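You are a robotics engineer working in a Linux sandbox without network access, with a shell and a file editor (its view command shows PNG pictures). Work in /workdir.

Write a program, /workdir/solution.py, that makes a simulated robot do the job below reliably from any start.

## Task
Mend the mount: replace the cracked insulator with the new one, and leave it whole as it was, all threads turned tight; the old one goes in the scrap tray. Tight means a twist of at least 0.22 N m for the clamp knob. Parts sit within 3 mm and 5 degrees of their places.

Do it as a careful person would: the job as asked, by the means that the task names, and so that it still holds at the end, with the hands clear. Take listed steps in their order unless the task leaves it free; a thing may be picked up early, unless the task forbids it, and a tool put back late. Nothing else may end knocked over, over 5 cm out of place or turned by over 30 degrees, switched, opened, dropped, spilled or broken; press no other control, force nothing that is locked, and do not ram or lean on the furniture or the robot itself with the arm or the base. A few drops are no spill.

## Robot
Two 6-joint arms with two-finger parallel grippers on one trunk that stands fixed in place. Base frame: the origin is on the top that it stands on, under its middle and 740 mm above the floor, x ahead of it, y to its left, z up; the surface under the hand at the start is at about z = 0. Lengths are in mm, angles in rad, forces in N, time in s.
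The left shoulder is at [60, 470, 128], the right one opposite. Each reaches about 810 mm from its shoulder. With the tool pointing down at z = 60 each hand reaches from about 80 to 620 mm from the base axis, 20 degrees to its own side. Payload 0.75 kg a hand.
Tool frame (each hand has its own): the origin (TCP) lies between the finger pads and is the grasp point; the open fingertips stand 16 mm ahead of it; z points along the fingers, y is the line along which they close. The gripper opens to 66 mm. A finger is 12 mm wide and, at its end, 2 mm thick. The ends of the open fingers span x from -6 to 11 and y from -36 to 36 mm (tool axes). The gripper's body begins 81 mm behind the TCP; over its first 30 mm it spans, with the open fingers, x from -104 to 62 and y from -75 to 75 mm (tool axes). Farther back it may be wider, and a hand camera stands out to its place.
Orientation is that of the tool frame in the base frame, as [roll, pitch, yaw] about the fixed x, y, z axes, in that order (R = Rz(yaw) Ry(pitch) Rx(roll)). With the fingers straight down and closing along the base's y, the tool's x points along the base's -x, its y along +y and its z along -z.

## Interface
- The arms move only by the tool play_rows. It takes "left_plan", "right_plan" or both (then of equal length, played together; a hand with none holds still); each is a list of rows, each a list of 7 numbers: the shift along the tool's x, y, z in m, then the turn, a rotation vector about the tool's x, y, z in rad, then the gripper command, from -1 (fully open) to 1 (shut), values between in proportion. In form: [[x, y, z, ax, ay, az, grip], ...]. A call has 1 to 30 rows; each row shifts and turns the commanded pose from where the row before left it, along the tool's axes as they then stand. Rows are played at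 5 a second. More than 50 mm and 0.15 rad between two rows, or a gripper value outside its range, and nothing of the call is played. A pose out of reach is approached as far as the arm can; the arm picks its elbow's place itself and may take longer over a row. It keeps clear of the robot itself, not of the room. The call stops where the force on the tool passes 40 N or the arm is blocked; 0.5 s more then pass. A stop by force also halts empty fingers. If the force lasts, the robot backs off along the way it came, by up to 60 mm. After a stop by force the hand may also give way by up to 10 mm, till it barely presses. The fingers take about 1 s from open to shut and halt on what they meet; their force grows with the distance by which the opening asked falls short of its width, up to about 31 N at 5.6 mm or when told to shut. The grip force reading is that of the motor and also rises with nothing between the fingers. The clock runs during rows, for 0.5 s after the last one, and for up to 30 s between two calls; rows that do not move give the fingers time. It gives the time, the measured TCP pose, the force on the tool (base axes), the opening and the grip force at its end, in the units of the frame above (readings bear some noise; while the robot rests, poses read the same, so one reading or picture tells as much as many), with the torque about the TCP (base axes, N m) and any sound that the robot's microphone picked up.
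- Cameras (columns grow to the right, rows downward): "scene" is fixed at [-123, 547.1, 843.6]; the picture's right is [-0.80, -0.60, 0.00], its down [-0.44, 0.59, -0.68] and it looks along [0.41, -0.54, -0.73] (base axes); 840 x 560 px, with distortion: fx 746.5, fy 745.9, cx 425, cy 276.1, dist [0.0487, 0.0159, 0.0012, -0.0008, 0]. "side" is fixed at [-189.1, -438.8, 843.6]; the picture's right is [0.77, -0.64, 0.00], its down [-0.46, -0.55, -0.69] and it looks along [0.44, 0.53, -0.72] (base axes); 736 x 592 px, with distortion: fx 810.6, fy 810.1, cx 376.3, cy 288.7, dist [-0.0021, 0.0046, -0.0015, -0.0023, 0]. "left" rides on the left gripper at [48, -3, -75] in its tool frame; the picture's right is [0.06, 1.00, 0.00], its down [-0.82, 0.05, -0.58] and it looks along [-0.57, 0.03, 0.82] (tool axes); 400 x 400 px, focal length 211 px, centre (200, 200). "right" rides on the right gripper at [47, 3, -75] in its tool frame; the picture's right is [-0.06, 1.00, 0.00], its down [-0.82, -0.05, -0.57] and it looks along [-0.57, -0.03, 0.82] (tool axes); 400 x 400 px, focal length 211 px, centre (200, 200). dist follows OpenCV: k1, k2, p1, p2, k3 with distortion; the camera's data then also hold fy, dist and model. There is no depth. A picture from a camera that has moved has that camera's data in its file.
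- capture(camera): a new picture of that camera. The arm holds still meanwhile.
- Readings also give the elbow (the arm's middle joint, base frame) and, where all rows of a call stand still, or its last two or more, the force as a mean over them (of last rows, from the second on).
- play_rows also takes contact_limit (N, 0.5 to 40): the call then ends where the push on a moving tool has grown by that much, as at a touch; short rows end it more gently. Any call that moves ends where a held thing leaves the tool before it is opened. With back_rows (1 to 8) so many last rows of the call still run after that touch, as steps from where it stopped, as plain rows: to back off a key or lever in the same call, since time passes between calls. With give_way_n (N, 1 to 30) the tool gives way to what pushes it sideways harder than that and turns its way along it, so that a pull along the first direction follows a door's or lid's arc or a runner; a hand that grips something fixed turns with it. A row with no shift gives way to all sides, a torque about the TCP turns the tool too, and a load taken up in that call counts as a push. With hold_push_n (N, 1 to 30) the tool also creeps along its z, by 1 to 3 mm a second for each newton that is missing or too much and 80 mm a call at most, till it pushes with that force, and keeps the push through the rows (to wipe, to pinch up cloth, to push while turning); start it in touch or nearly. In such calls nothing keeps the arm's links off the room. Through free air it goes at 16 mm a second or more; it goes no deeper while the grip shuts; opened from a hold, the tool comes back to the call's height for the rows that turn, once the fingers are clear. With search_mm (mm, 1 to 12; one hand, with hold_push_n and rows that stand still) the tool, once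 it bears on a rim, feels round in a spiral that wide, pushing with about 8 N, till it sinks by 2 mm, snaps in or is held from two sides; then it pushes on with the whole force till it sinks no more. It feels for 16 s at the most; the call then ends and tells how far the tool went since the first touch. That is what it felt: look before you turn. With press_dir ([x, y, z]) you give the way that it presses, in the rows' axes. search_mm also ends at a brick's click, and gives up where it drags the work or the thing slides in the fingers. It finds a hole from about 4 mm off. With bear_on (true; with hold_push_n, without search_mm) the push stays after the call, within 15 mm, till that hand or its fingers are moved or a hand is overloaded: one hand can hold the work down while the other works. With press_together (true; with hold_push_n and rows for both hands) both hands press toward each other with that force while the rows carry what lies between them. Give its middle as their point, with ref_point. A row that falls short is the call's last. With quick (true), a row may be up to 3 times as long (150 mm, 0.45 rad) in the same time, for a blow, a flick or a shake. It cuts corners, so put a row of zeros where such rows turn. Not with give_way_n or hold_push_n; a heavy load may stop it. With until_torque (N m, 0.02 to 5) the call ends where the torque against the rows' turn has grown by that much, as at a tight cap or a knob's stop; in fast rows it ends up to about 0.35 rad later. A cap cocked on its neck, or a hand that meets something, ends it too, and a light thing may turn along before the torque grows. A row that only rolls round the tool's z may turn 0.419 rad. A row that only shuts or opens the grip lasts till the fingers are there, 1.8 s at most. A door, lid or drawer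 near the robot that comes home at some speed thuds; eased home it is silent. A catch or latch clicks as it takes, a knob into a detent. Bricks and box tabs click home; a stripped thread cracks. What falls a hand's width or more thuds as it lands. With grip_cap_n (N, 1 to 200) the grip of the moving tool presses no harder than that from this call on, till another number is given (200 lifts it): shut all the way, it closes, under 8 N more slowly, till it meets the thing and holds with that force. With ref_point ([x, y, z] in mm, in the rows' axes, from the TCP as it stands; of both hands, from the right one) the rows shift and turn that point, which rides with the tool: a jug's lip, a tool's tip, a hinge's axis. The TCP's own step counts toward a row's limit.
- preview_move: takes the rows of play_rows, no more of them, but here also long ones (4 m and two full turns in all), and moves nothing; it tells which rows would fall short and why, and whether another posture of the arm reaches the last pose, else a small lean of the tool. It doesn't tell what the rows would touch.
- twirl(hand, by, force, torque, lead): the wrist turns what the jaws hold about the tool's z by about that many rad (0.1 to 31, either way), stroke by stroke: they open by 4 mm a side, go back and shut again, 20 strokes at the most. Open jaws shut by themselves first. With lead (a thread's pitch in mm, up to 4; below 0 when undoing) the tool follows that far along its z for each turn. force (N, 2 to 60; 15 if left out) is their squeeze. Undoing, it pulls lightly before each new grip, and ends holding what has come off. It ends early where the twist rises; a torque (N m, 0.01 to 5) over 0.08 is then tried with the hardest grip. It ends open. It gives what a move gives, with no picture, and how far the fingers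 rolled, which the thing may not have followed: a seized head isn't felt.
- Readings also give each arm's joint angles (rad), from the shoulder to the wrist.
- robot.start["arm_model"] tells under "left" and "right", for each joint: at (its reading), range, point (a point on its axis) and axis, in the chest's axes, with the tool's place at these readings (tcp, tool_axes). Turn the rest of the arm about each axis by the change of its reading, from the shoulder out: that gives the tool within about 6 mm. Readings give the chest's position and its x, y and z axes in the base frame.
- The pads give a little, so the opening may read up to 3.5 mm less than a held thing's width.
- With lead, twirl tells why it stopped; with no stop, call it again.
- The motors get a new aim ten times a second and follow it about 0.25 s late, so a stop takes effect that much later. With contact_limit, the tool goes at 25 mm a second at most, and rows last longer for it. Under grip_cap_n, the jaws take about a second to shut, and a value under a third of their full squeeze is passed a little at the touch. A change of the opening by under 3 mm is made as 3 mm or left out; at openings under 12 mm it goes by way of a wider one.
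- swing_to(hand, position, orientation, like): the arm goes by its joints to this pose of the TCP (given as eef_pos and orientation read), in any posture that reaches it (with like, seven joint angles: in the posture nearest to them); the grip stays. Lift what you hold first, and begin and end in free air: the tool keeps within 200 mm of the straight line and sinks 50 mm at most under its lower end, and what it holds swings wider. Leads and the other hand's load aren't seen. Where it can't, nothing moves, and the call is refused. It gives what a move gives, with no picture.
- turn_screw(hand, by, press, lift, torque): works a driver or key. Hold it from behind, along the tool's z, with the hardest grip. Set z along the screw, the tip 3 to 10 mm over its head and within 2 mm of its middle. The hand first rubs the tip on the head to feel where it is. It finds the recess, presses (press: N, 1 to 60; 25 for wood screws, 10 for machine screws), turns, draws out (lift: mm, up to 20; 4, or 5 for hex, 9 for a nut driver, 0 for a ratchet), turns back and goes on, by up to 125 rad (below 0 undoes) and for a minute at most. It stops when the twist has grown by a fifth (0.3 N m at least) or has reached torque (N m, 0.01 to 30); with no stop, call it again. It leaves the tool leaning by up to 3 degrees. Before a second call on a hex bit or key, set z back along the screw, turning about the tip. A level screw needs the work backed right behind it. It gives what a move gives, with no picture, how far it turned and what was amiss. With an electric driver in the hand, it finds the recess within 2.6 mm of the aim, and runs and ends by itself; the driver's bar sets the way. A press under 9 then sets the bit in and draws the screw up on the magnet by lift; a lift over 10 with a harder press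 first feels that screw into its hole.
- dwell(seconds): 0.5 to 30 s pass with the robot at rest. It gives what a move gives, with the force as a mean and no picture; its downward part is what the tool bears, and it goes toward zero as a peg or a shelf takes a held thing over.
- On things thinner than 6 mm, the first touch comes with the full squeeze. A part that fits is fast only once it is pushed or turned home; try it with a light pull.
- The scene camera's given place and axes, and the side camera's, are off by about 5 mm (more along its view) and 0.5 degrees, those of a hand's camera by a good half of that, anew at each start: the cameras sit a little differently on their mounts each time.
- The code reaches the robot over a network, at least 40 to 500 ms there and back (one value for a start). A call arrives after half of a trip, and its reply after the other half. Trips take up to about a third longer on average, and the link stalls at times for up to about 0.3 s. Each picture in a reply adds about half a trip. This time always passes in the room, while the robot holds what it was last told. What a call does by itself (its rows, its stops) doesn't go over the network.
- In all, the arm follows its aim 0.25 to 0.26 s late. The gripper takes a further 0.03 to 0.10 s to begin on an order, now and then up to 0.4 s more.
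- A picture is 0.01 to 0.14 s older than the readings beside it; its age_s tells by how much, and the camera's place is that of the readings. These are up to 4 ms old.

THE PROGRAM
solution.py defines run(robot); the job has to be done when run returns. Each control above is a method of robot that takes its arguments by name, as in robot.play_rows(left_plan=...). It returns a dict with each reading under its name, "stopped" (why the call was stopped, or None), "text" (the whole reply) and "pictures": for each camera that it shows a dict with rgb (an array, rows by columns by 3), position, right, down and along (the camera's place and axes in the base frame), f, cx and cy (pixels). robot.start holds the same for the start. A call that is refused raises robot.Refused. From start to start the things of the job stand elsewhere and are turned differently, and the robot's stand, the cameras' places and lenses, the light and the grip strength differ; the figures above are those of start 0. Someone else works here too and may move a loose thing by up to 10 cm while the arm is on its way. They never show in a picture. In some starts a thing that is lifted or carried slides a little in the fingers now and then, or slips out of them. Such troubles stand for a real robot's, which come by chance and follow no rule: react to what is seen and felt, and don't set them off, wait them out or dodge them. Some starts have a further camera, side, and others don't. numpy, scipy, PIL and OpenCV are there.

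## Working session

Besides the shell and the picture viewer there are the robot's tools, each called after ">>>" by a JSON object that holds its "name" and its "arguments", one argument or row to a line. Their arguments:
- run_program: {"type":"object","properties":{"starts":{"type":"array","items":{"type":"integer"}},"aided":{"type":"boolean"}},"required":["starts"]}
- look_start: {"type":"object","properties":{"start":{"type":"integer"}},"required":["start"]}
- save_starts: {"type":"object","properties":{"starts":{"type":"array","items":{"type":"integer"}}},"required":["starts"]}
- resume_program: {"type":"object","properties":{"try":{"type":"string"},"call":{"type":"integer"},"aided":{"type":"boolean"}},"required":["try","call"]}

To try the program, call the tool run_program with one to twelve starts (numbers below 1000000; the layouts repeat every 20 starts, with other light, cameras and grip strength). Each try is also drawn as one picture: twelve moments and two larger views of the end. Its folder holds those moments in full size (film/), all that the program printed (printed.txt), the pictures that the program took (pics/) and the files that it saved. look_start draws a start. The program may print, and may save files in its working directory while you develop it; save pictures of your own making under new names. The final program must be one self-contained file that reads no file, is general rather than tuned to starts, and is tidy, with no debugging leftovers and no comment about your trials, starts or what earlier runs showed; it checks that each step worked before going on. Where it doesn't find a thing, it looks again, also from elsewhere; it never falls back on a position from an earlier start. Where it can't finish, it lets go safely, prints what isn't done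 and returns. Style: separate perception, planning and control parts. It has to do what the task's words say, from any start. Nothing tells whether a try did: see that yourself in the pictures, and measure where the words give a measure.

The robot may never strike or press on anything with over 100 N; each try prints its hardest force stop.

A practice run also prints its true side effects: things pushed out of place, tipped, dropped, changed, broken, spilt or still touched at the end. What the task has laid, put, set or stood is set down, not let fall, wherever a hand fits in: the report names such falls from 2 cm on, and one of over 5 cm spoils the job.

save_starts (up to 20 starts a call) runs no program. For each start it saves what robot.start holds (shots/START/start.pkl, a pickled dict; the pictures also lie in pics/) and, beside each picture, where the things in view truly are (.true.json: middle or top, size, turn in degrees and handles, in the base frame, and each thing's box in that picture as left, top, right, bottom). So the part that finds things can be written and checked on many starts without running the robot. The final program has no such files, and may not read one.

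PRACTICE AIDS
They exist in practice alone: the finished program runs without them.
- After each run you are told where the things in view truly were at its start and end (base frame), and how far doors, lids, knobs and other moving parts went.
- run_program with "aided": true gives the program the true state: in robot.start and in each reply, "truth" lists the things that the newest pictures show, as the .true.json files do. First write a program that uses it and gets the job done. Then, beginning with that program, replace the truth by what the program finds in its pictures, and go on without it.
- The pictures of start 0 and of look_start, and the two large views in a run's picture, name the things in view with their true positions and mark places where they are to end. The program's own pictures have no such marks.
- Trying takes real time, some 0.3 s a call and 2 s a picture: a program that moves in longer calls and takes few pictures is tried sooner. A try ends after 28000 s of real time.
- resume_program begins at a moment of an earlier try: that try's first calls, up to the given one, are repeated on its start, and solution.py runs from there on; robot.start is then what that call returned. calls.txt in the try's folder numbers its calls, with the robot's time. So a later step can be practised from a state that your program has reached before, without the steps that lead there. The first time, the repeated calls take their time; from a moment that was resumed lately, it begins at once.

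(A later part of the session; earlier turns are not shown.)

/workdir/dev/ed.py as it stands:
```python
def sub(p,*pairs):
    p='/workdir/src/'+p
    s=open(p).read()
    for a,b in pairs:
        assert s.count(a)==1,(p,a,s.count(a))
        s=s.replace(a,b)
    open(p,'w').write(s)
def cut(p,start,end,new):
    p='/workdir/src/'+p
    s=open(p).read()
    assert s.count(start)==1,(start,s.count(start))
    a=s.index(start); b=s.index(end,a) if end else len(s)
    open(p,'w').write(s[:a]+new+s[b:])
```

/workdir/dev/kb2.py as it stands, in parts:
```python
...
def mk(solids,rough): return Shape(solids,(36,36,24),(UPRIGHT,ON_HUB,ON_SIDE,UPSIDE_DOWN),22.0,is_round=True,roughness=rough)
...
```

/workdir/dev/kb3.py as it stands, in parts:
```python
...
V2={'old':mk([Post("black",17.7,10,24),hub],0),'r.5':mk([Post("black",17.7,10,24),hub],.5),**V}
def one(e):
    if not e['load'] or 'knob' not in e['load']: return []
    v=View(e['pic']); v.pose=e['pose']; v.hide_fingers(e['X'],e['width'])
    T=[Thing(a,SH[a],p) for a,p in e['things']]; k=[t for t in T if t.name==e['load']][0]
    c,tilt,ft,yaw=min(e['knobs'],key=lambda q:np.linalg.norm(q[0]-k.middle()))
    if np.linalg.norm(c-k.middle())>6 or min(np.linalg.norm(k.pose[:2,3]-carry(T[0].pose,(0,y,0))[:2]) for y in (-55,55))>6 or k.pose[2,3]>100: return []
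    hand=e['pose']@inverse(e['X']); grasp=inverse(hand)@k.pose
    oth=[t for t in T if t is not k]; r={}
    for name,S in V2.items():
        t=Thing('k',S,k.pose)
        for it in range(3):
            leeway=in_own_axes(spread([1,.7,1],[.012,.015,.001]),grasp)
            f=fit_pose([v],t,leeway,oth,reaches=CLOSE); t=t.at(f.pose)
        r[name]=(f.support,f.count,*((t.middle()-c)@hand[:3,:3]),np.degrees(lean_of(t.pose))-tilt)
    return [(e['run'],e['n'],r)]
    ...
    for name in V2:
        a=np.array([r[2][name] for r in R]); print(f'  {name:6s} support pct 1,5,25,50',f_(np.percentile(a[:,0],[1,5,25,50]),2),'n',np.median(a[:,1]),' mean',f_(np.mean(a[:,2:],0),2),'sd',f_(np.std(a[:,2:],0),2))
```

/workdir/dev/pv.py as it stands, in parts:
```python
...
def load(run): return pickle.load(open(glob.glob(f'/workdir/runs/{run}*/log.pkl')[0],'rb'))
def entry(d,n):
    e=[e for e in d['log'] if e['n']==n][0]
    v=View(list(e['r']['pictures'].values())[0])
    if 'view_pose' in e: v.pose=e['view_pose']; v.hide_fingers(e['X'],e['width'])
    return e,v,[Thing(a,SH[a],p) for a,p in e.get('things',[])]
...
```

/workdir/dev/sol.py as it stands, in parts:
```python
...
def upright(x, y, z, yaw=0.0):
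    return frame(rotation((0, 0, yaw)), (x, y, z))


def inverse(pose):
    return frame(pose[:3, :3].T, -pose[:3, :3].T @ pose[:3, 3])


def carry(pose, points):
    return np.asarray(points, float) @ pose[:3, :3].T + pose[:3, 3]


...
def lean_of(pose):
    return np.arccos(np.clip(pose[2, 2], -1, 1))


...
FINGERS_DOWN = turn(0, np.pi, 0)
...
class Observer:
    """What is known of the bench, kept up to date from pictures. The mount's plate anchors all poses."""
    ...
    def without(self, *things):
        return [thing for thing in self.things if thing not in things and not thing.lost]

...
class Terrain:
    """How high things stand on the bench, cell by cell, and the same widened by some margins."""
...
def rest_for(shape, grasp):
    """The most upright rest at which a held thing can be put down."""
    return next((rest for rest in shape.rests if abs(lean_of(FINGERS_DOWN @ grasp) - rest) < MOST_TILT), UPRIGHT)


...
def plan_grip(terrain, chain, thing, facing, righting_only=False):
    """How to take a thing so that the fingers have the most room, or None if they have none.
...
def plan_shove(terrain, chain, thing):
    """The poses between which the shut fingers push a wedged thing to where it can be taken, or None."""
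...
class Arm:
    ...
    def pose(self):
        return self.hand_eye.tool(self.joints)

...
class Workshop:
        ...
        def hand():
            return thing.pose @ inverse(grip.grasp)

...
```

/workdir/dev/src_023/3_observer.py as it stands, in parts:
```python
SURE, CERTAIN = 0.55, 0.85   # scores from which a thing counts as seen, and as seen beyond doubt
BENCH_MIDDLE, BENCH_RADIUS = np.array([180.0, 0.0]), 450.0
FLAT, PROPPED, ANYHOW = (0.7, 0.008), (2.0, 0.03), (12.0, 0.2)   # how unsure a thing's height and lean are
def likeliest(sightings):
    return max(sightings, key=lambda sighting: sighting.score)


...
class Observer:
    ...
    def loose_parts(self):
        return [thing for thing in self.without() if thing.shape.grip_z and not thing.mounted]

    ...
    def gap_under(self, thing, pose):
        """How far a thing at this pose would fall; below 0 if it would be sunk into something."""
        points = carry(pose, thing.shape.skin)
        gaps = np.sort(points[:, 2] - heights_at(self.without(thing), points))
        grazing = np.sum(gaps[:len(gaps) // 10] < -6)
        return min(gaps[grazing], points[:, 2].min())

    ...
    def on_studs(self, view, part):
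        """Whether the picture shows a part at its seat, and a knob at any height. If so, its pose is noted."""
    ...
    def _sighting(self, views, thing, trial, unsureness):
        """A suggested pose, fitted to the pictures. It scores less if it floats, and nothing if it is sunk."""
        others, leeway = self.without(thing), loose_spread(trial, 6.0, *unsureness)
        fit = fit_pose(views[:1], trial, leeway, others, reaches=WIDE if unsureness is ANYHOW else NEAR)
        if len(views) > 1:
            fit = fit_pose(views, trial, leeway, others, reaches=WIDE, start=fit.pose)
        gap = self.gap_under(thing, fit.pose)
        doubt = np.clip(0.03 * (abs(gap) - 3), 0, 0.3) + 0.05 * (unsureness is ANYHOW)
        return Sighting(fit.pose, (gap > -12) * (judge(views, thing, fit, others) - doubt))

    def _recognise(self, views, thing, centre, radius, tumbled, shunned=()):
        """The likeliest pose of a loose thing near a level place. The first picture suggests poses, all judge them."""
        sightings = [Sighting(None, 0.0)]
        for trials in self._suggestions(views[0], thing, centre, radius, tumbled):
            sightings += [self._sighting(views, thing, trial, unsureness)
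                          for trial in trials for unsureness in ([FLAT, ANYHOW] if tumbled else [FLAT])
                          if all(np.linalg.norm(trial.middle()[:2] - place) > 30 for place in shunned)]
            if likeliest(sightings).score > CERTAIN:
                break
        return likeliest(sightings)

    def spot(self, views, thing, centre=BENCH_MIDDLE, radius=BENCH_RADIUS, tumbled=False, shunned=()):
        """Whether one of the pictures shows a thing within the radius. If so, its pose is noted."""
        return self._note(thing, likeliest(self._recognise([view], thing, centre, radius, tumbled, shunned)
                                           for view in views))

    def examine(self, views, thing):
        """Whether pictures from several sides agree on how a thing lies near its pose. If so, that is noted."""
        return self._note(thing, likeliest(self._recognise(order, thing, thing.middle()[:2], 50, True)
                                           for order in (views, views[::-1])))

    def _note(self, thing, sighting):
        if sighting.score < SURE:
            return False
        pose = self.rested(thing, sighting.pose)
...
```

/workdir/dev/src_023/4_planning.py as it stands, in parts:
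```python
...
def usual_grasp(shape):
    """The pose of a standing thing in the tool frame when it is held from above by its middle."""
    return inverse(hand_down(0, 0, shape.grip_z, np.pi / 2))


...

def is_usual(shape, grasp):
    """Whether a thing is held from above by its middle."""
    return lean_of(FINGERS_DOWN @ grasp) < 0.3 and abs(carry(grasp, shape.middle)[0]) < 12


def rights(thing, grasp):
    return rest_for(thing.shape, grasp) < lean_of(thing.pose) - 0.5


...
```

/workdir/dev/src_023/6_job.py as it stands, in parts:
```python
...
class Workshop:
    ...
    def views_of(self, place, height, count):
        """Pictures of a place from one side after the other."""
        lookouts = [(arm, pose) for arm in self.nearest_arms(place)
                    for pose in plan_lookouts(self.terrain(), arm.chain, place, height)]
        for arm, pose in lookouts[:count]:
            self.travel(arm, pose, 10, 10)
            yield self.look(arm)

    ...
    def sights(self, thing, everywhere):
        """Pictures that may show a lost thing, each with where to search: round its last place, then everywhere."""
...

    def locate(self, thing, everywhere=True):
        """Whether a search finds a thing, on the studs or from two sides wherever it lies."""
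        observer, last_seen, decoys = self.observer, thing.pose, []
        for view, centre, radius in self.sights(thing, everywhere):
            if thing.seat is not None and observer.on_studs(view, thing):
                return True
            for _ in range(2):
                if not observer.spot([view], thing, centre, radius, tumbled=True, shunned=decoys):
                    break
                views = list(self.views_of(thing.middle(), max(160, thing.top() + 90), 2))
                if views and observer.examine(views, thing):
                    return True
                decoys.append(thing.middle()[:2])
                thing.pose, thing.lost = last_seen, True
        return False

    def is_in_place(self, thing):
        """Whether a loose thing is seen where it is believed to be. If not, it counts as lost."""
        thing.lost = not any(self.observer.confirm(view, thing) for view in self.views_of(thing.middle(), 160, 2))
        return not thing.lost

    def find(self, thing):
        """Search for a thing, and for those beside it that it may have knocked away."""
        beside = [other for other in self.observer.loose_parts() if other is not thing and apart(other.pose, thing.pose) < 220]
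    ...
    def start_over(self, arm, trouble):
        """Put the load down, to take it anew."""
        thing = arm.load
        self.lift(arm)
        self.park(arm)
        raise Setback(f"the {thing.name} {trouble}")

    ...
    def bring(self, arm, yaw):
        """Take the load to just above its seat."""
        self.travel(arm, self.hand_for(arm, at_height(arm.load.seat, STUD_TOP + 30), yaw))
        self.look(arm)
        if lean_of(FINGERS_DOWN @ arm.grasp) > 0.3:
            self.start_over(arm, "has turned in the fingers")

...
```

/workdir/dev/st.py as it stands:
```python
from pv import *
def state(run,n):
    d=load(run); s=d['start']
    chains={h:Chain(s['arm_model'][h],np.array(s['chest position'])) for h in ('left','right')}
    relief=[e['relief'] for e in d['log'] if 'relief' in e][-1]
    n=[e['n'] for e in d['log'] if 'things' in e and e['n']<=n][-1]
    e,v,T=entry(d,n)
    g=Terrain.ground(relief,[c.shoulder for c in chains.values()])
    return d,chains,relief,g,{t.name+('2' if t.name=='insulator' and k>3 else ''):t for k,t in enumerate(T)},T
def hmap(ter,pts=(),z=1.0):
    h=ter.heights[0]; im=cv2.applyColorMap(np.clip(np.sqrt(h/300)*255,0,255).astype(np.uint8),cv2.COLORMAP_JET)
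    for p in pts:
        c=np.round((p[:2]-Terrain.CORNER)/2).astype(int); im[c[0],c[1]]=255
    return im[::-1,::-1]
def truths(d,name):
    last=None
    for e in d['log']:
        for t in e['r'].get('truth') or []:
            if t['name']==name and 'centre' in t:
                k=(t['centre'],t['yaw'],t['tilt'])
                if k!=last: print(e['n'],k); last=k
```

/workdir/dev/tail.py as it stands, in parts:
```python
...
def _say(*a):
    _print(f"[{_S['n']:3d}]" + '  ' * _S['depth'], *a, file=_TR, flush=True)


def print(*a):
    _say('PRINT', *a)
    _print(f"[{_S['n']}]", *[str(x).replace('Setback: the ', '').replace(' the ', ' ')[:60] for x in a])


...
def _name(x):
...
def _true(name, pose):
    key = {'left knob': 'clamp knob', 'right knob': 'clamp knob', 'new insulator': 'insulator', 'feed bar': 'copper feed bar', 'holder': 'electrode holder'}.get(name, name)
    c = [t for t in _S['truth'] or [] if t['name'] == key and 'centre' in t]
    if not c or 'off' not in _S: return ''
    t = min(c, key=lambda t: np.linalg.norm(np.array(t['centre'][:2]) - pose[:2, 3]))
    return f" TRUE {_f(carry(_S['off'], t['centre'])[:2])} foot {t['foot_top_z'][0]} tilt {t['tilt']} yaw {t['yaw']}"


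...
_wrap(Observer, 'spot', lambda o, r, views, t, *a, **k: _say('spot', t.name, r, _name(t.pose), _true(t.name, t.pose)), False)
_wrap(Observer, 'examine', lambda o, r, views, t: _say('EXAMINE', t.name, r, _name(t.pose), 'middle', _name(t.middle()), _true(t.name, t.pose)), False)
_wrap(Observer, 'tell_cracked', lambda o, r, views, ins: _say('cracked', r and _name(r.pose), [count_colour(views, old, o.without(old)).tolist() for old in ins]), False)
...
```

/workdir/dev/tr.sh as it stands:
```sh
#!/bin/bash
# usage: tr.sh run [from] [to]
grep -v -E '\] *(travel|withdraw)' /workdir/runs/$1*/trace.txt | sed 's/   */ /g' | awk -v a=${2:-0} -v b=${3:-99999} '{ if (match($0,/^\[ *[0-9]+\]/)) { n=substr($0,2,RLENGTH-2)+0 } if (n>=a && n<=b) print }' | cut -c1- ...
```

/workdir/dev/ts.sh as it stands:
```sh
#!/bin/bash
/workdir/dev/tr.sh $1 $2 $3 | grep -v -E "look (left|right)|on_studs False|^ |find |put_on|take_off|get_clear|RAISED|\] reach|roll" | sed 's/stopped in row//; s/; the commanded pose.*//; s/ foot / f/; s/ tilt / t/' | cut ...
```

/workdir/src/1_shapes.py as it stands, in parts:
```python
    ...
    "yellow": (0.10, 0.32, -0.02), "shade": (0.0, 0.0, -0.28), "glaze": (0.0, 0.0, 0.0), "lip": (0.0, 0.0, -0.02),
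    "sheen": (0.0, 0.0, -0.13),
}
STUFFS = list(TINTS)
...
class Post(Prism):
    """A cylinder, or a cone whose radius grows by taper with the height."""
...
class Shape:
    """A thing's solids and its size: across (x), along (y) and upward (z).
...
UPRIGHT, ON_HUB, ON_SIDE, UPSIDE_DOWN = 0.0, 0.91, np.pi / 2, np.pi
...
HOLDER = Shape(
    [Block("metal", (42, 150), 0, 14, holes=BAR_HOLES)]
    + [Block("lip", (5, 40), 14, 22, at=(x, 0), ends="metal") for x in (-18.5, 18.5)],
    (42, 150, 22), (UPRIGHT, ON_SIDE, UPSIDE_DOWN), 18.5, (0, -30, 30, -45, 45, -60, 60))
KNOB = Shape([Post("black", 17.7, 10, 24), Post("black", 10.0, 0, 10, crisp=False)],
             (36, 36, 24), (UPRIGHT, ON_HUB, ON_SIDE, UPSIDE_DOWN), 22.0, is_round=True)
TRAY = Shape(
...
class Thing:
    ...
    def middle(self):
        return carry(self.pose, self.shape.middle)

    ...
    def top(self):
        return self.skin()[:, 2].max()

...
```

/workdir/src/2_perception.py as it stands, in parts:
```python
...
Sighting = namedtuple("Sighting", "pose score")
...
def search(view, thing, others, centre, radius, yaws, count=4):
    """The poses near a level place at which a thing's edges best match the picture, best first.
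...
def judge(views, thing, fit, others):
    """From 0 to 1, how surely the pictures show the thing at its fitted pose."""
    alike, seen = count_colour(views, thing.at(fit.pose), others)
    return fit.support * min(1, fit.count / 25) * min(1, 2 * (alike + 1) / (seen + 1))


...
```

```bash
cd /workdir/dev; python - <<'E'
from ed import *
sub('3_observer.py',
('''        """A suggested pose, fitted to the pictures. It scores less if it floats, and nothing if it is sunk."""
''','''        """A suggested pose, fitted to the pictures.

        It scores less if it floats, and nothing if it is sunk or has borrowed the outline of a round part under it.
        """
'''),
('''        gap = self.gap_under(thing, fit.pose)
        doubt = np.clip(0.03 * (abs(gap) - 3), 0, 0.3) + 0.05 * (unsureness is ANYHOW)
        return Sighting(fit.pose, (gap > -12) * (judge(views, thing, fit, others) - doubt))
''','''        gap, middle = self.gap_under(thing, fit.pose), carry(fit.pose, thing.shape.middle)
        under = [part for part in self.loose_parts() if np.linalg.norm((part.middle() - middle)[:2]) < 28]
        if gap < -12 or any(part is not thing and part.shape.is_round and thing.shape.is_round for part in under):
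            return Sighting(fit.pose, 0.0)
        doubt = np.clip(0.03 * (abs(gap) - 3), 0, 0.3) + 0.05 * (unsureness is ANYHOW)
        return Sighting(fit.pose, judge(views, thing, fit, others) - doubt)
'''),
('''        sightings = [Sighting(None, 0.0)]
        for trials''','''        sightings = [Sighting(thing.pose, 0.0)]
        for trials'''),
('''        return self._note(thing, likeliest(self._recognise([view], thing, centre, radius, tumbled, shunned)
                                           for view in views))
''','''        return self.note(thing, likeliest(self._recognise([view], thing, centre, radius, tumbled, shunned)
                                          for view in views))
'''),
('''        """Whether pictures from several sides agree on how a thing lies near its pose. If so, that is noted."""
        return self._note(thing, likeliest(self._recognise(order, thing, thing.middle()[:2], 50, True)
                                           for order in (views, views[::-1])))

    def _note(self, thing, sighting):
        if sighting.score < SURE:
''','''        """How a thing lies near its pose, as pictures from several sides have it."""
        if not views:
            return Sighting(thing.pose, 0.0)
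        return likeliest(self._recognise(order, thing, thing.middle()[:2], 50, True) for order in (views, views[::-1]))

    def note(self, thing, sighting, enough=SURE):
        if sighting.score < enough:
'''))
cut('6_job.py','    def locate(','    def is_in_place(','''    def locate(self, thing, everywhere=True):
        """Whether a search finds a thing, on the studs or from two sides wherever it lies.

        A doubtful sighting counts only once further pictures have brought no better one.
        """
        observer, best, examined = self.observer, Sighting(thing.pose, 0.0), []
        for number, (view, centre, radius) in enumerate(self.sights(thing, everywhere)):
            if thing.seat is not None and observer.on_studs(view, thing):
                return True
            last_seen, enough = thing.pose, max(SURE, CLEAR - 0.04 * number)
            for _ in range(2):
                if best.score < enough and observer.spot([view], thing, centre, radius, True, examined):
                    examined.append(thing.middle()[:2])
                    views = list(self.views_of(thing.middle(), max(160, thing.top() + 90), 2))
                    best = likeliest([best, observer.examine(views, thing)])
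                    thing.pose, thing.lost = last_seen, True
                else:
                    break
            if observer.note(thing, best, enough):
                return True
        return observer.note(thing, best)

''')
sub('3_observer.py',("SURE, CERTAIN = 0.55, 0.85   # scores from which a thing counts as seen, and as seen beyond doubt","SURE, CLEAR, CERTAIN = 0.55, 0.78, 0.85   # scores from which a thing is seen, seen well and seen beyond doubt"))
s=open('tail.py').read()
s=s.replace("""_say('EXAMINE', t.name, r, _name(t.pose), 'middle', _name(t.middle()), _true(t.name, t.pose))""","""_say('EXAMINE', t.name, f'{r.score:.2f}', _name(r.pose), 'middle', _name(carry(r.pose, t.shape.middle)), _true(t.name, r.pose))""")
open('tail.py','w').write(s)
E
cat ed.py; J=/tmp/bash_jobs.1000/b966945ca7dc; cat $J/rc; tail -n +7 $J/stdout
```

```text
def sub(p,*pairs):
    p='/workdir/src/'+p
    s=open(p).read()
    for a,b in pairs:
        assert s.count(a)==1,(p,a,s.count(a))
        s=s.replace(a,b)
    open(p,'w').write(s)
def cut(p,start,end,new):
    p='/workdir/src/'+p
    s=open(p).read()
    assert s.count(start)==1,(start,s.count(start))
    a=s.index(start); b=s.index(end,a) if end else len(s)
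    open(p,'w').write(s[:a]+new+s[b:])
128cat: /tmp/bash_jobs.1000/b966945ca7dc/rc: No such file or directory
```

```bash
cd /workdir; grep -h "grasp" runs/02[0-3]_*/trace.txt | grep " knob " | python -c "
import sys,re,numpy as np
a=np.array([[float(x) for x in re.search(r'grasp (\S+) (\S+) (\S+) at .* lean (\S+?)\)',l).groups()] for l in sys.stdin])
print(len(a)); np.set_printoptions(precision=1,suppress=True)
print(np.percentile(a,[0,1,5,25,50,75,95,99,100],axis=0))"
for k in insulator bar holder; do grep -h "grasp" runs/02[0-3]_*/trace.txt | grep " $k " | python -c "
import sys,re,numpy as np
a=np.array([[float(x) for x in re.search(r'grasp (\S+) (\S+) (\S+) at .* lean (\S+?)\)',l).groups()] for l in sys.stdin])
a=a[a[:,3]<20]
print(len(a)); np.set_printoptions(precision=1,suppress=True)
print(np.percentile(a,[0,1,5,50,95,99,100],axis=0).T)"; done;  J=/tmp/bash_jobs.1000/b966945ca7dc; cat $J/rc; tail -n +7 $J/stdout
```

```text
328
[[ -7.4 -12.5   2.8   0. ]
 [ -7.1  -0.4   4.5   0. ]
 [ -2.3  -0.2  14.5   0.1]
 [ -1.3   0.   21.5   0.2]
 [ -0.6   0.1  22.4   0.4]
 [  0.1   0.2  23.2   0.9]
 [  8.9   0.3  27.8  89.6]
 [ 12.6   0.4  32.  178.2]
 [ 13.3   0.4  38.2 179.9]]
188
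[[-19.7 -19.2  -2.4  -0.2   8.9  15.1  16.2]
 [ -0.7  -0.5  -0.3   0.1   0.4   0.5   0.7]
 [ 18.1  18.6  26.3  42.5  45.9  47.2  47.3]
 [  0.1   0.1   0.1   0.5   1.4   4.9   4.9]]
178
[[-70.1 -70.1 -66.7  -0.2   1.    1.6   2. ]
 [ -0.3  -0.2  -0.1   0.1   0.2   0.2   0.2]
 [ 16.   16.1  16.3  17.1  26.5  39.4  55.1]
 [  0.    0.1   0.1   0.4   8.2   9.6  16.5]]
178
[[-69.7 -69.4 -55.4  -0.7   1.2   2.3   8.3]
 [ -1.   -0.9  -0.6   0.1   0.4   1.2   1.4]
 [ 16.6  16.7  16.9  18.1  19.4  21.5  21.7]
 [  0.1   0.1   0.1   0.5   1.    1.5   1.9]]
128cat: /tmp/bash_jobs.1000/b966945ca7dc/rc: No such file or directory
```

```bash
cd /workdir/dev; python - <<'E'
from ed import *
cut('4_planning.py','def is_usual(','def rights(','''def is_usual(shape, grasp):
    """Whether a thing is held well from above by its middle. A knob has to be right on the line that the hand rolls about."""
    aside, _, slid = carry(grasp, shape.middle) - carry(usual_grasp(shape), shape.middle)
    most_lean, most_aside = (0.12, 5) if shape is KNOB else (0.3, 12)
    return lean_of(FINGERS_DOWN @ grasp) < most_lean and abs(aside) < most_aside and slid < 9


''')
sub('6_job.py',('''        if lean_of(FINGERS_DOWN @ arm.grasp) > 0.3:
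            self.start_over(arm, "has turned in the fingers")''','''        if not is_usual(arm.load.shape, arm.grasp):
            self.start_over(arm, "has slid in the fingers")'''))
E
sleep 240; J=/tmp/bash_jobs.1000/b966945ca7dc; cat $J/rc; tail -n +7 $J/stdout; ps aux | grep kb4
```

```text
128
agent     8986  0.0  0.0   4320  2660 ?        S    05:47   0:00 grep kb4cat: /tmp/bash_jobs.1000/b966945ca7dc/rc: No such file or directory
```

```bash
J=/tmp/bash_jobs.1000/b966945ca7dc; tail -n +7 $J/stdout
```

```text
128
('020_start0', 71, 90) 1.00   90  1.8 | 1.00   90  1.8 | 0.97   90  1.4 | 0.99   90  1.5 | 0.96   90  1.5
('020_start10', 258, 0) 0.43    0  0.3 | 0.50    0  0.4 | 1.00    0  0.9 | 1.00    0  0.8 | 1.00    0  0.8
('020_start14', 222, 0) 0.78   52  5.2 | 0.87    0  1.1 | 0.98    0  1.6 | 1.00    0  1.5 | 1.00    0  1.5
('020_start14', 232, 0) 0.87    5  1.5 | 0.96   52  4.7 | 0.95    0  1.0 | 0.93    7  1.5 | 0.93    7  1.5
('020_start19', 352, 0) 1.00   52  4.3 | 1.00   52  4.4 | 0.98    0  1.8 | 1.00    0  1.4 | 1.00    0  1.4
('020_start19', 374, 0) 0.64    0  2.7 | 0.72   52  3.6 | 0.72   52  3.5 | 0.64    0  2.1 | 0.77    2 63.0
('020_start19', 498, 50) 0.86   52  5.5 | 0.87    9  2.3 | 0.82   47  2.2 | 0.80   48  1.2 | 0.90   50  1.5
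('020_start3', 66, 0) 0.97   52  4.0 | 1.00    0  1.6 | 0.98    0  1.6 | 1.00    0  1.6 | 1.00    0  1.6
('020_start3', 146, 0) 0.94   52  4.8 | 1.00    0  0.8 | 1.00    0  0.8 | 1.00    0  0.9 | 1.00    0  0.9
('020_start3', 215, 0) 1.00   52  5.1 | 1.00    0  0.6 | 1.00    0  0.9 | 1.00    0  1.0 | 1.00    0  1.0
('020_start6', 82, 50) 0.92   52  2.4 | 0.98   52  2.4 | 0.94   52  2.2 | 0.98   52  2.3 | 0.99   52  2.4
('021_start1', 433, 0) 0.97   52  4.7 | 1.00    0  0.4 | 0.97    0  0.7 | 0.97    0  0.9 | 0.97    0  0.9
('021_start1', 446, 0) 0.97   52  4.8 | 1.00    0  0.4 | 0.97    0  0.7 | 0.95    0  1.2 | 0.95    6  1.5
('021_start1', 491, 0) 0.97   52  4.8 | 1.00    0  0.5 | 0.97    0  0.8 | 1.00    0  1.0 | 1.00    0  1.0
('021_start1', 518, 0) 0.94   52  4.8 | 1.00    0  0.5 | 1.00    0  0.8 | 1.00    0  1.1 | 1.00    0  1.1
('021_start1', 544, 0) 0.97   52  4.8 | 1.00    0  0.4 | 0.97    0  0.7 | 1.00    0  1.0 | 1.00    0  1.0
('022_start21', 210, 0) 1.00   52  4.9 | 1.00    0  1.5 | 1.00    0  1.0 | 1.00    0  0.9 | 1.00    0  0.9
('022_start21', 214, 0) 0.97   52  4.4 | 1.00    0  0.8 | 1.00    0  0.7 | 1.00    0  0.6 | 1.00    0  0.6
('022_start22', 118, 0) 0.30  168 44.3 | 0.40   52 51.8 | 0.56   90 47.6 | 0.44   52 61.0 | 0.59   52 66.8
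('022_start22', 141, 51) 0.81    0  6.6 | 0.91   52  1.9 | 0.92   52  2.3 | 0.89    0  6.3 | 0.89    0  6.3
('022_start22', 150, 51) 1.00    0  5.8 | 1.00    0  5.8 | 0.93   52  2.2 | 0.93   52  2.2 | 0.93   52  2.3
('022_start24', 75, 180) 1.00  180  1.8 | 1.00  180  1.9 | 0.94  180  1.7 | 0.94  180  1.8 | 0.88  180  1.9
('022_start24', 77, 180) 0.94  170  2.2 | 1.00  180  1.6 | 0.95  180  1.6 | 0.97  180  1.4 | 0.87  180  1.8
('022_start24', 182, 90) 1.00   52  3.9 | 1.00   52  3.9 | 1.00   90  1.8 | 1.00   90  1.6 | 0.93   90  1.7
('022_start24', 184, 90) 0.98   90  1.7 | 1.00   90  1.7 | 0.99   90  1.7 | 0.99   90  1.6 | 0.95   90  1.6
('022_start24', 186, 90) 0.95   90  1.6 | 1.00   90  1.5 | 0.95   90  1.5 | 0.96   90  1.4 | 0.96   90  1.3
('022_start24', 206, 56) 0.82   52  1.9 | 0.96   53  2.0 | 0.89   53  1.9 | 0.91   53  1.6 | 0.92   52  1.9
('022_start24', 265, 54) 0.93    1 38.5 | 0.98   52 38.2 | 1.00    0 38.4 | 0.98    0 38.3 | 0.98    0 38.3
('022_start24', 389, 90) 0.97   52 36.5 | 1.00    0 36.4 | 1.00    0 36.9 | 1.00    0 37.0 | 1.00    0 37.0
('022_start24', 389, 0) 0.97   52  4.6 | 1.00    0  0.3 | 1.00    0  0.6 | 1.00    0  0.8 | 1.00    0  0.8
('022_start27', 360, 51) 0.82   52  1.4 | 0.92   52  1.5 | 0.90   52  1.4 | 0.93   52  1.5 | 0.91   52  1.6
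('022_start27', 377, 90) 0.95   90  1.7 | 0.98   90  1.6 | 0.96   90  1.8 | 0.96   90  1.7 | 0.96   90  1.6
('022_start27', 379, 90) 0.93   90  1.9 | 0.99   90  1.9 | 0.97   90  2.1 | 0.99   90  2.1 | 0.94   90  1.8
('023_start29', 140, 0) 0.97   52  4.4 | 1.00    0  1.4 | 1.00    0  1.1 | 0.96    0  0.7 | 0.96    0  0.7
('023_start30', 165, 0) 0.95   52  3.9 | 1.00   52  3.9 | 0.98    0  1.3 | 0.98    0  1.2 | 0.98    0  1.2
('023_start30', 192, 0) 0.40   92 58.5 | 0.86   52  4.5 | 0.54   30 28.9 | 0.55   72  4.6 | 0.41   17 60.9
('023_start33', 187, 0) 0.87  131  7.9 | 0.95    0  1.2 | 0.96    0  1.2 | 0.89    0  1.2 | 0.89    0  1.2
('023_start33', 191, 0) 0.94   52  4.1 | 1.00   52  5.1 | 1.00    0  1.2 | 1.00    0  1.2 | 1.00    0  1.2
('023_start33', 269, 0) 0.94   52  4.1 | 1.00   52  4.2 | 1.00    0  1.2 | 1.00    0  1.2 | 1.00    0  1.2
('023_start33', 271, 0) 0.90   52  4.2 | 1.00   52  3.9 | 1.00    0  1.6 | 0.98    0  1.2 | 0.98    0  1.2
('023_start33', 306, 0) 0.94   52  4.2 | 1.00    0  2.0 | 1.00    0  1.3 | 1.00    0  1.2 | 1.00    0  1.2
('023_start33', 360, 0) 1.00   52  3.6 | 1.00    0  2.6 | 1.00    0  2.0 | 1.00    0  2.0 | 1.00    0  2.0
('023_start34', 226, 0) 1.00   52  3.7 | 1.00    0  2.4 | 1.00    0  1.8 | 1.00    0  1.6 | 1.00    0  1.6
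('023_start35', 168, 0) 0.95    8  4.6 | 1.00    0  2.2 | 0.95    0  2.0 | 0.94   33  7.4 | 0.95   17  2.7
('023_start35', 332, 0) 1.00   52  3.8 | 1.00    0  1.3 | 1.00    0  1.0 | 1.00    0  0.9 | 1.00    0  0.9
('023_start36', 134, 0) 0.47   92 33.3 | 0.58   88 32.2 | 0.55   38 41.2 | 0.56   38 38.6 | 0.48   39 42.4
('023_start36', 149, 0) 0.58   87 50.1 | 0.59   86 48.7 | 0.46  180 44.3 | 0.58  153 30.9 | 0.51   42 46.4
('023_start36', 165, 0) 0.43   49 37.6 | 0.45   41 44.8 | 0.56   61 58.4 | 0.55   82 52.6 | 0.48    0 48.4
('023_start36', 180, 0) 0.65   87 52.1 | 0.62   86 51.7 | 0.56   72 47.9 | 0.50   45 50.7 | 0.46    9 31.6
('023_start36', 196, 0) 0.58   82 51.2 | 0.62   82 51.5 | 0.61  151 33.0 | 0.53   78 50.1 | 0.48   53 54.1
('023_start36', 215, 0) 0.58   90  9.6 | 0.65   90  9.6 | 0.74   90  9.6 | 0.39   90 81.1 | 0.50   92 90.0
('023_start36', 230, 0) 0.26   54 29.6 | 0.40   49 47.5 | 0.54   40 64.1 | 0.50   39 64.1 | 0.50   39 64.1
('023_start36', 246, 0) 0.25   85 44.1 | 0.34   83 46.3 | 0.42   40 60.8 | 0.39    0 49.1 | 0.58   39 61.6
('023_start36', 269, 0) 0.77   68  5.9 | 0.81   66  5.6 | 0.79   90 10.2 | 0.80   90 10.1 | 0.72   90  7.8
('023_start37', 165, 0) 0.97    0  1.3 | 1.00    0  1.3 | 0.94   15  5.7 | 0.88   16  6.8 | 0.80    0  0.7
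('023_start37', 258, 0) 0.96    0  0.9 | 0.98   52  4.8 | 1.00    0  0.7 | 0.98    0  0.5 | 0.98    0  0.5
old 32 72
r.5 48 72
glaze 57 72
g18 56 72
g18hub 57 72
```

```bash
cd /workdir/dev; python - <<'E'
s=open('kb3.py').read()
s=s.replace("**V}","}\nfor top,bot,low in [(17.7,17.7,10),(17.2,18,10),(17.2,18,11),(17.2,18.3,11),(17.3,18.3,12),(17.0,18.3,10),(17.4,18,11),(17.2,17.8,10)]: V2[f'{top}/{bot}/{low}']=mk([Post('black',bot,low,24,taper=(top-bot)/(24-low),ends='glaze'),Post('black',10.0,0,low,crisp=False)],.5)")
s=s.replace("np.degrees(lean_of(t.pose))-tilt)","np.degrees(t.pose[:3,2]@hand[:3,0]))").replace("if np.linalg.norm(c-k.middle())>6 or","if tilt>1 or np.linalg.norm(c-k.middle())>6 or").replace("{name:6s}","{name:14s}")
open('kb3.py','w').write(s)
E
timeout 550 python kb3.py
```

```text
97
  old            support pct 1,5,25,50   0.65   0.71   0.76   0.80 n 38.0  mean  -0.36   0.21  -0.33   0.55 sd   0.47   0.39   0.54   1.95
  r.5            support pct 1,5,25,50   0.93   0.94   0.98   1.00 n 48.0  mean  -0.37   0.20  -0.33   0.48 sd   0.45   0.38   0.51   1.95
  17.7/17.7/10   support pct 1,5,25,50   0.77   0.81   0.87   0.92 n 59.0  mean  -0.61   0.22  -0.18  -1.77 sd   0.53   0.37   0.56   2.97
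  17.2/18/10     support pct 1,5,25,50   0.89   0.91   0.95   0.97 n 63.0  mean  -0.62   0.19  -0.74  -0.61 sd   0.44   0.38   0.46   1.94
  17.2/18/11     support pct 1,5,25,50   0.88   0.91   0.93   0.95 n 62.0  mean  -0.35   0.19  -1.05  -1.04 sd   0.42   0.38   0.46   2.00
  17.2/18.3/11   support pct 1,5,25,50   0.88   0.90   0.94   0.97 n 62.0  mean  -0.71   0.20  -0.64  -0.46 sd   0.44   0.39   0.46   2.00
  17.3/18.3/12   support pct 1,5,25,50   0.87   0.88   0.91   0.94 n 60.0  mean  -0.51   0.20  -0.74  -1.20 sd   0.43   0.38   0.48   2.01
  17.0/18.3/10   support pct 1,5,25,50   0.87   0.89   0.93   0.97 n 63.0  mean  -0.75   0.18  -0.85   0.52 sd   0.44   0.39   0.44   1.95
  17.4/18/11     support pct 1,5,25,50   0.85   0.89   0.91   0.94 n 61.0  mean  -0.51   0.20  -0.64  -1.63 sd   0.43   0.38   0.47   2.06
  17.2/17.8/10   support pct 1,5,25,50   0.90   0.91   0.94   0.97 n 63.0  mean  -0.40   0.18  -0.99  -0.98 sd   0.44   0.38   0.47   1.95
```

```bash
cd /workdir/dev; python - <<'E'
from ed import *
sub('1_shapes.py',
('''    "sheen": (0.0, 0.0, -0.13),
''',''),
('''KNOB = Shape([Post("black", 17.7, 10, 24), Post("black", 10.0, 0, 10, crisp=False)],
             (36, 36, 24), (UPRIGHT, ON_HUB, ON_SIDE, UPSIDE_DOWN), 22.0, is_round=True)''',
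'''KNOB = Shape([Post("black", 18.0, 10, 24, taper=-0.065, ends="glaze"), Post("black", 10.0, 0, 10, crisp=False)],
             (36, 36, 24), (UPRIGHT, ON_HUB, ON_SIDE, UPSIDE_DOWN), 22.0, is_round=True, roughness=0.5)'''))
E
python build.py; cat > /tmp/t31.py <<'E'
import sys; sys.path.insert(0,'/workdir/dev')
from st import *
d,chains,relief,g,N,T=state('023_start31',150)
vs={n:entry(d,n)[1] for n in (148,150)}
o=Observer(None); o.plate=T[0]; o.things=T; h=N['holder']; h.pose=upright(231,112,0)
s=o.examine([vs[148],vs[150]],h); o.note(h,s); print(s.score,h.pose.round(2))
ter=Terrain(g,o.without(h))
for k,c in chains.items():
    r=plan_grip(ter,c,h,0); print(k,r and (r.opening,r.grasp.round(2),(h.pose@inverse(r.grasp)).round(2), np.degrees(rest_for(HOLDER,r.grasp))))
E
python /tmp/t31.py; cd ..; dev/ts.sh 023_start29 205 300 170 | head -70
```

```text
0.9427536231884057 [[ 9.4000e-01  1.6000e-01 -3.1000e-01  2.3402e+02]
 [ 9.0000e-02 -9.7000e-01 -2.2000e-01  1.1398e+02]
 [-3.3000e-01  1.7000e-01 -9.3000e-01  4.7980e+01]
 [ 0.0000e+00  0.0000e+00  0.0000e+00  1.0000e+00]]
left None
right None
[206] confirm True insulator 0.81/83 d 0.6 -0.2 -1.5 | -0.6 -0.4 0.0 (97.2 64.3 -1.5 yaw 90 lean 0.7) TRUE 99.8 63.7 f0.0 t0 yaw -1.0
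[209] confirm True insulator 0.90/134 d 0.2 0.3 -2.0 | -0.9 -0.6 0.0 (96.7 64.3 -2.0 yaw 90 lean 1.0) TRUE 99.8 63.7 f0.0 t0 yaw -1.0
[214] PRINT DROP cracked insulator row 1
[215] PRINT Setback: the cracked insulator slipped out of the fingers.
[218] scrap cracked insulator scrap tray
[221] confirm True bar 0.96/108 d -0.2 -0.6 0.2 | 0.1 -0.1 0.1 (109.6 159.8 0.2 yaw -60 lean 0.1) TRUE 111.5 158.7 f0.0 t0 yaw -150.0
[223] confirm True holder 0.94/118 d 1.0 -1.7 -0.8 | -0.3 -0.4 0.1 (158.3 13.7 -0.8 yaw -0 lean 0.5) TRUE 158.9 13.8 f0.0 t0 yaw -90.0
[225] confirm True knob 1.00/31 d -0.0 -0.0 0.2 | 0.0 -0.0 -0.0 (193.6 136.2 0.2 yaw -152 lean 0.0) TRUE 194.6 134.9 f0.0 t0 yaw 165.0
[225] locate cracked insulator
[228] spot cracked insulator True (92.1 42.8 20.5 yaw 174 lean 90.0) TRUE 85.8 62.7 f-7.0 t90 yaw 67.0
[233] EXAMINE cracked insulator True (104.5 53.5 20.5 yaw -114 lean 90.0) middle [83.9 62.7 20.5] TRUE 85.8 62.7 f-7.0 t90 yaw 67.0
[233] pick left cracked insulator
[233] GRIP (66.0, '(86.5 61.5 23.3 yaw -24 lean 135.0)')
[235] confirm True insulator 0.83/91 d 0.8 -1.0 -0.2 | 0.4 0.8 -0.0 (63.5 72.7 19.4 yaw -113 lean 90.4) TRUE 85.8 62.7 f-7.0 t90 yaw 67.0
[235] PRINT Setback: the cracked insulator leaves the fingers less room than it seemed.
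[238] scrap cracked insulator scrap tray
[238] pick left cracked insulator
[238] GRIP (66.0, '(86.8 62.7 22.1 yaw -23 lean 134.6)')
[240] confirm True insulator 0.88/111 d -0.1 -1.2 0.0 | 0.2 -0.0 0.0 (63.5 72.6 19.2 yaw -113 lean 90.2) TRUE 85.8 62.7 f-7.0 t90 yaw 67.0
[243] confirm True insulator 0.70/163 d 0.7 0.0 -0.2 | 0.2 -0.4 0.0 (63.6 73.4 20.5 yaw -116 lean 90.2) TRUE 85.8 62.7 f-7.0 t90 yaw 67.0
[247] park left
[248] !!  7 (left hand): the held thing left the tool
[248] PRINT Setback: the cracked insulator slipped out of the fingers.
[251] scrap cracked insulator scrap tray
[253] confirm True bar 0.91/102 d 0.2 -0.0 -0.0 | 0.1 0.1 0.0 (109.7 159.6 -0.0 yaw -60 lean 0.1) TRUE 111.5 158.7 f0.0 t0 yaw -150.0
[255] confirm True holder 0.95/120 d 0.3 -0.2 -0.8 | -0.2 -0.4 -0.1 (158.5 13.6 -0.8 yaw -0 lean 0.5) TRUE 158.9 13.8 f0.0 t0 yaw -90.0
[257] confirm True knob 1.00/31 d -0.1 0.2 0.2 | 0.0 -0.0 -0.0 (193.8 136.0 0.2 yaw -152 lean 0.0) TRUE 194.6 134.9 f0.0 t0 yaw 165.0
[257] locate cracked insulator
[259] spot cracked insulator True (297.9 -104.5 9.4 yaw 0 lean 0.0) TRUE 86.7 93.7 f-8.0 t90 yaw 76.0
[264] EXAMINE cracked insulator False (297.9 -104.5 9.4 yaw 0 lean 0.0) middle [297.9 -104.5 31.9] TRUE 86.7 93.7 f-8.0 t90 yaw 76.0
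[264] spot cracked insulator True (86.7 104.3 0.0 yaw 0 lean 0.0) TRUE 86.7 93.7 f-8.0 t90 yaw 76.0
[269] EXAMINE cracked insulator True (63.5 98.5 20.5 yaw 76 lean 90.0) middle [85.4 93.1 20.5] TRUE 86.7 93.7 f-8.0 t90 yaw 76.0
[269] pick left cracked insulator
[269] GRIP (66.0, '(88.1 92.4 23.3 yaw -14 lean 135.0)')
[272] confirm True insulator 0.88/94 d 0.7 -0.1 -0.5 | 0.0 0.4 0.0 (63.2 99.2 20.4 yaw -107 lean 90.0) TRUE 86.7 93.7 f-8.0 t90 yaw 76.0
[275] confirm True insulator 0.77/157 d 0.1 1.0 0.3 | -0.7 -0.0 0.0 (63.5 99.3 21.5 yaw 77 lean 89.3) TRUE 86.7 93.7 f-8.0 t90 yaw 76.0
[279] park left
[282] set_down left (62.0 208.0 0.0 yaw 60 lean 0.0)
[284] press (57.5 210.4 22.0 yaw -30 lean 135.9) e 0.5 -0.2 3.8 | -0.3 -0.6 -0.4 F -6 2 15 w 39.8
[288] confirm True insulator 0.78/124 d -0.8 3.1 1.1 | 0.7 0.3 -0.0 (59.4 208.7 1.1 yaw 59 lean 0.8) TRUE 63.4 206.6 f0.0 t180 yaw 22.0
[288] GRIP None
[288] pick left cracked insulator
[292] confirm True insulator 0.93/91 d -0.2 -0.5 0.0 | -0.2 -0.1 -0.0 (60.1 208.3 0.0 yaw 59 lean 0.2) TRUE 63.4 206.6 f0.0 t180 yaw 22.0
[295] confirm True insulator 0.90/145 d 0.0 0.0 -0.4 | -0.4 0.2 -0.0 (60.0 208.3 -0.4 yaw 59 lean 0.4) TRUE 63.4 206.6 f0.0 t180 yaw 22.0
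[299] park left for_both=True
```

```bash
cd /workdir/dev; cat >> /tmp/t31.py <<'E'
for k,c in chains.items():
    r=plan_shove(ter,c,h); print(k,r and (r[0][:3,3],r[1][:3,3]))
    for o2 in T[1:]:
        if o2 is not h and o2.name in ('new insulator','left knob','right knob'): print(o2.name,o2.middle().round(),plan_grip(Terrain(g,o.without(h,o2)),c,h,0) is not None, plan_grip(Terrain(g,o.without(o2)),c,o2,0) is not None)
E
python /tmp/t31.py | tail -8; cd ..; dev/ts.sh 023_start29 299 345 170 | head -40; cat dev/mc.py
```

```text
left None
right knob [170. 134.  12.] False True
left knob [277. 267.  12.] False True
new insulator [213.  42.  22.] False True
right None
right knob [170. 134.  12.] False True
left knob [277. 267.  12.] False False
new insulator [213.  42.  22.] False True
[299] park left for_both=True
[303] set_down left (74.0 64.0 0.0 yaw -75 lean 0.0)
[305] press (74.8 64.1 40.5 yaw 180 lean 180.0) e 0.2 -0.0 2.0 | -0.1 -0.1 0.5 F 0 -2 10 w 39.4
[309] confirm True insulator 0.89/85 d -0.5 0.1 -0.3 | -0.2 0.1 0.0 (74.6 64.9 -0.3 yaw -75 lean 0.2) TRUE 76.8 63.6 f0.0 t180 yaw -112.0
[309] pick right cracked insulator
[315] confirm True insulator 0.96/95 d 1.8 -0.8 -1.6 | 0.8 -0.3 0.0 (74.4 62.9 -1.6 yaw -75 lean 0.8) TRUE 76.8 63.6 f0.0 t180 yaw -112.0
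[315] PRINT Setback: the cracked insulator leaves the fingers less room than it seemed.
[318] scrap cracked insulator scrap tray
[318] pick right cracked insulator
[320] confirm True insulator 0.84/83 d -1.6 -0.3 -2.0 | 0.8 0.7 0.0 (73.4 64.4 -2.0 yaw -75 lean 1.1) TRUE 76.8 63.6 f0.0 t180 yaw -112.0
[320] PRINT Setback: the cracked insulator leaves the fingers less room than it seemed.
[323] scrap cracked insulator scrap tray
[323] pick right cracked insulator
[325] confirm True insulator 0.82/56 d 1.7 1.3 -1.1 | -0.0 0.0 0.0 (74.9 62.7 -1.1 yaw -75 lean 0.1) TRUE 76.8 63.6 f0.0 t180 yaw -112.0
[328] confirm True insulator 0.81/80 d -0.1 -1.6 -0.9 | 0.2 0.2 -0.0 (73.4 62.4 -0.9 yaw -75 lean 0.3) TRUE 76.8 63.6 f0.0 t180 yaw -112.0
[332] park right for_both=False
[336] set_down right (98.0 -140.0 0.0 yaw 0 lean 0.0)
[338] press (98.1 -139.4 40.5 yaw 90 lean 151.9) e 0.6 0.1 0.4 | 0.1 -0.2 0.5 F 0 3 9 w 38.6
[342] confirm True insulator 0.99/68 d -1.2 -0.2 -1.7 | -0.1 0.0 0.0 (97.5 -140.1 -1.7 yaw 1 lean 0.1) TRUE 100.3 -141.3 f0.0 t180 yaw -40.0
[342] pick right cracked insulator
[344] confirm True insulator 0.85/88 d -0.1 -1.5 -1.7 | 0.5 0.1 0.0 (97.4 -141.5 -1.7 yaw 1 lean 0.5) TRUE 100.3 -141.3 f0.0 t180 yaw -40.0
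# Monte Carlo: share of fallen poses for which there is a plan
from st import *
import time,sys
from multiprocessing import Pool
STATES=[('021_start2',140),('021_start4',120),('020_start0',100),('020_start3',150),('020_start6',60),('020_start19',120),('020_start10',150),('020_start14',120)]
def settle(ter,shape,pose):
    mid=carry(pose,shape.middle); best=None; a=np.zeros(2)
    def f(a):
        p=shift(*mid[:2],0)@turn(a[0],a[1],0)@frame(pose[:3,:3],(0,0,0))@shift(*-shape.middle)
        p=raised(p,ter.overlap(carry(p,shape.skin),0)); return carry(p,shape.middle)[2],p
    h,p=f(a)
    for step in (0.1,0.05,0.02,0.01):
        for _ in range(10):
            c=[(f(a+step*heading(t)[:2]),a+step*heading(t)[:2]) for t in np.arange(16)*np.pi/8]
            (h2,p2),a2=min(c,key=lambda x:x[0][0])
            if h2>h-0.02: break
            h,p,a=h2,p2,a2
    return p
def one(k):
    run,n=STATES[k]; d,ch,rel,g,T,L=state(run,n); rng=np.random.default_rng(k); out=[]
    for o in L: o.mounted=apart(o.pose,T['mount'].pose)<60 and o.pose[2,3]>10
    for name in ('feed bar','holder','new insulator','left knob'):
        t=T[name]; others=[o for o in L if o is not t]; ter=Terrain(g,others); sh=t.shape; cnt=0
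        while cnt<int(sys.argv[1]):
            c=T['mount'].middle()[:2]+rng.normal(0,(130 if sh.is_round else 100,170 if sh.is_round else 130))
            rest=rng.choice([r for r in sh.rests if sh.is_round or r!=ON_SIDE])
            p=upright(*c,0,rng.uniform(-3.14,3.14))@sh.grounded(turn(rest,0,0))
            if not any(can_work_at(x,c) for x in ch.values()): continue
            up=ter.overlap(carry(p,sh.skin),0)
            if up>0.5:
                if sh.is_round:
                    p=raised(p,up)
                    if abs(up-15)>1 or abs(carry(inverse(T['mount'].pose),np.r_[c,0])[:2]/(45,105)).max()>1: continue
                else:
                    p=settle(ter,sh,p)
                    if min(lean_of(p),np.pi-lean_of(p))>0.35 or carry(p,sh.skin)[:,2].min()>16: continue
            cnt+=1; th=t.at(p); t0=time.process_time()
            arms=sorted(ch.values(),key=lambda x:np.linalg.norm(x.shoulder[:2]-c))
            res='none'
            gs=[x for x in (plan_grip(ter,a,th,0) for a in arms) if x]
            if gs: res='grip' if stands(th) or rights(th,gs[0].grasp) else 'grip-'
            elif any(o.shape.grip_z and not o.mounted and apart(o.pose,p)<130 and plan_grip(Terrain(g,[x for x in others if x is not o]),arms[0],th,0) and plan_grip(Terrain(g,[x for x in others if x is not o]+[th]),arms[0],o,0) for o in others): res='other'
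            elif plan_shove(ter,arms[0],th): res='shove'
            out.append((name,res,k,p,time.process_time()-t0))
    return out
if __name__=='__main__':
    R=sum(Pool(8).map(one,range(len(STATES))),[])
    pickle.dump(R,open('/tmp/mc.pkl','wb'))
    from collections import Counter
    for name in ('feed bar','holder','new insulator','left knob'):
        print(name,dict(Counter(r[1] for r in R if r[0]==name)),'t',np.mean([r[4] for r in R if r[0]==name]).round(2),max(r[4] for r in R if r[0]==name))
    for r in R:
        if r[1]=='none': print(r[0],r[2],carry(r[3],SH[r[0]].middle).round(),'yaw',round(np.degrees(yaw_of(r[3]))),'lean',round(np.degrees(lean_of(r[3]))))
```

```bash
cd /workdir; dev/ts.sh 023_start29 345 385 170 | head -24; for f in runs/0[12][0-9]_*/trace.txt; do awk -v f=$(basename $(dirname $f)) '/slipped out/{s=$0; sub(/.*the /,"",s); w=1; n=$5" "$6} w&&/EXAMINE/&&/TRUE/{t=$0; sub(/.*TRUE/,"",t); e=$0; sub(/.*EXAMINE /,"",e); print f, substr(e,1,9), t; w=0}' $f; done | awk '{print}' | grep -E "holder|feed" | awk '{printf "%s %s t%s f%s; ", $1,$2,$(NF-2),$(NF-4)}'
```

```text
[347] confirm True insulator 0.86/133 d -0.6 0.1 -2.0 | 0.8 -0.2 0.0 (96.8 -141.6 -2.0 yaw 1 lean 0.8) TRUE 100.3 -141.3 f0.0 t180 yaw -40.0
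[352] PRINT DROP cracked insulator row 4
[353] PRINT Setback: the cracked insulator slipped out of the fingers.
[356] scrap cracked insulator scrap tray
[358] confirm True holder 0.89/110 d -0.4 0.8 -1.1 | 0.1 -0.3 -0.5 (158.0 14.4 -1.1 yaw -1 lean 0.3) TRUE 158.9 13.8 f0.0 t0 yaw -90.0
[360] confirm True knob 1.00/32 d -0.6 -0.5 -0.2 | -0.0 -0.0 0.0 (338.7 -167.9 -0.2 yaw -66 lean 0.1) TRUE 338.4 -166.7 f0.0 t0 yaw -105.0
[360] locate cracked insulator
[362] spot cracked insulator True (239.1 -194.0 24.5 yaw 143 lean 90.0) TRUE 248.4 -180.9 f4.0 t0 yaw -116.0
[366] EXAMINE cracked insulator True (248.1 -181.8 4.0 yaw -180 lean 0.0) middle [248.1 -181.8 26.5] TRUE 248.4 -180.9 f4.0 t0 yaw -116.0
[366] GRIP None
[366] pick left new insulator
[370] confirm True insulator 0.88/92 d 0.1 0.4 0.3 | -0.1 -0.2 -0.0 (316.0 173.7 0.3 yaw -0 lean 0.2) TRUE 315.5 172.3 f0.0 t0 yaw 49.0
[374] confirm True insulator 0.89/143 d 0.1 0.2 0.3 | -0.0 -0.1 -0.0 (316.0 173.9 0.3 yaw -0 lean 0.1) TRUE 315.5 172.3 f0.0 t0 yaw 49.0
[385] press (283.1 61.3 126.8 yaw -90 lean 179.4) e 0.1 -1.1 0.1 | -0.0 -0.0 0.0 F 2 -3 4 w 39.8
020_start0 holder t10 f0.0; 020_start0 holder t90 f24.0; 020_start19 holder t173 f-6.0; 020_start3 feed t180 f0.0; 021_start1 feed t0 f0.0; 021_start1 holder t0 f0.0; 021_start1 feed t0 f0.0; 022_start20 feed t0 f0.0; 022_start20 feed t0 f24.0; 022_start21 holder t0 f0.0; 022_start21 holder t0 f0.0; 022_start22 feed t1 f99.0; 022_start24 feed t0 f0.0; 022_start26 holder t0 f0.0; 022_start27 holder t0 f0.0; 023_start28 feed t0 f105.0; 023_start30 holder t0 f0.0; 023_start31 holder t157 f8.0; 023_start32 holder t0 f0.0; 023_start35 feed t180 f0.0; 023_start35 holder t0 f0.0; 023_start37 feed t0 f0.0; 023_start37 feed t0 f0.0; 
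```

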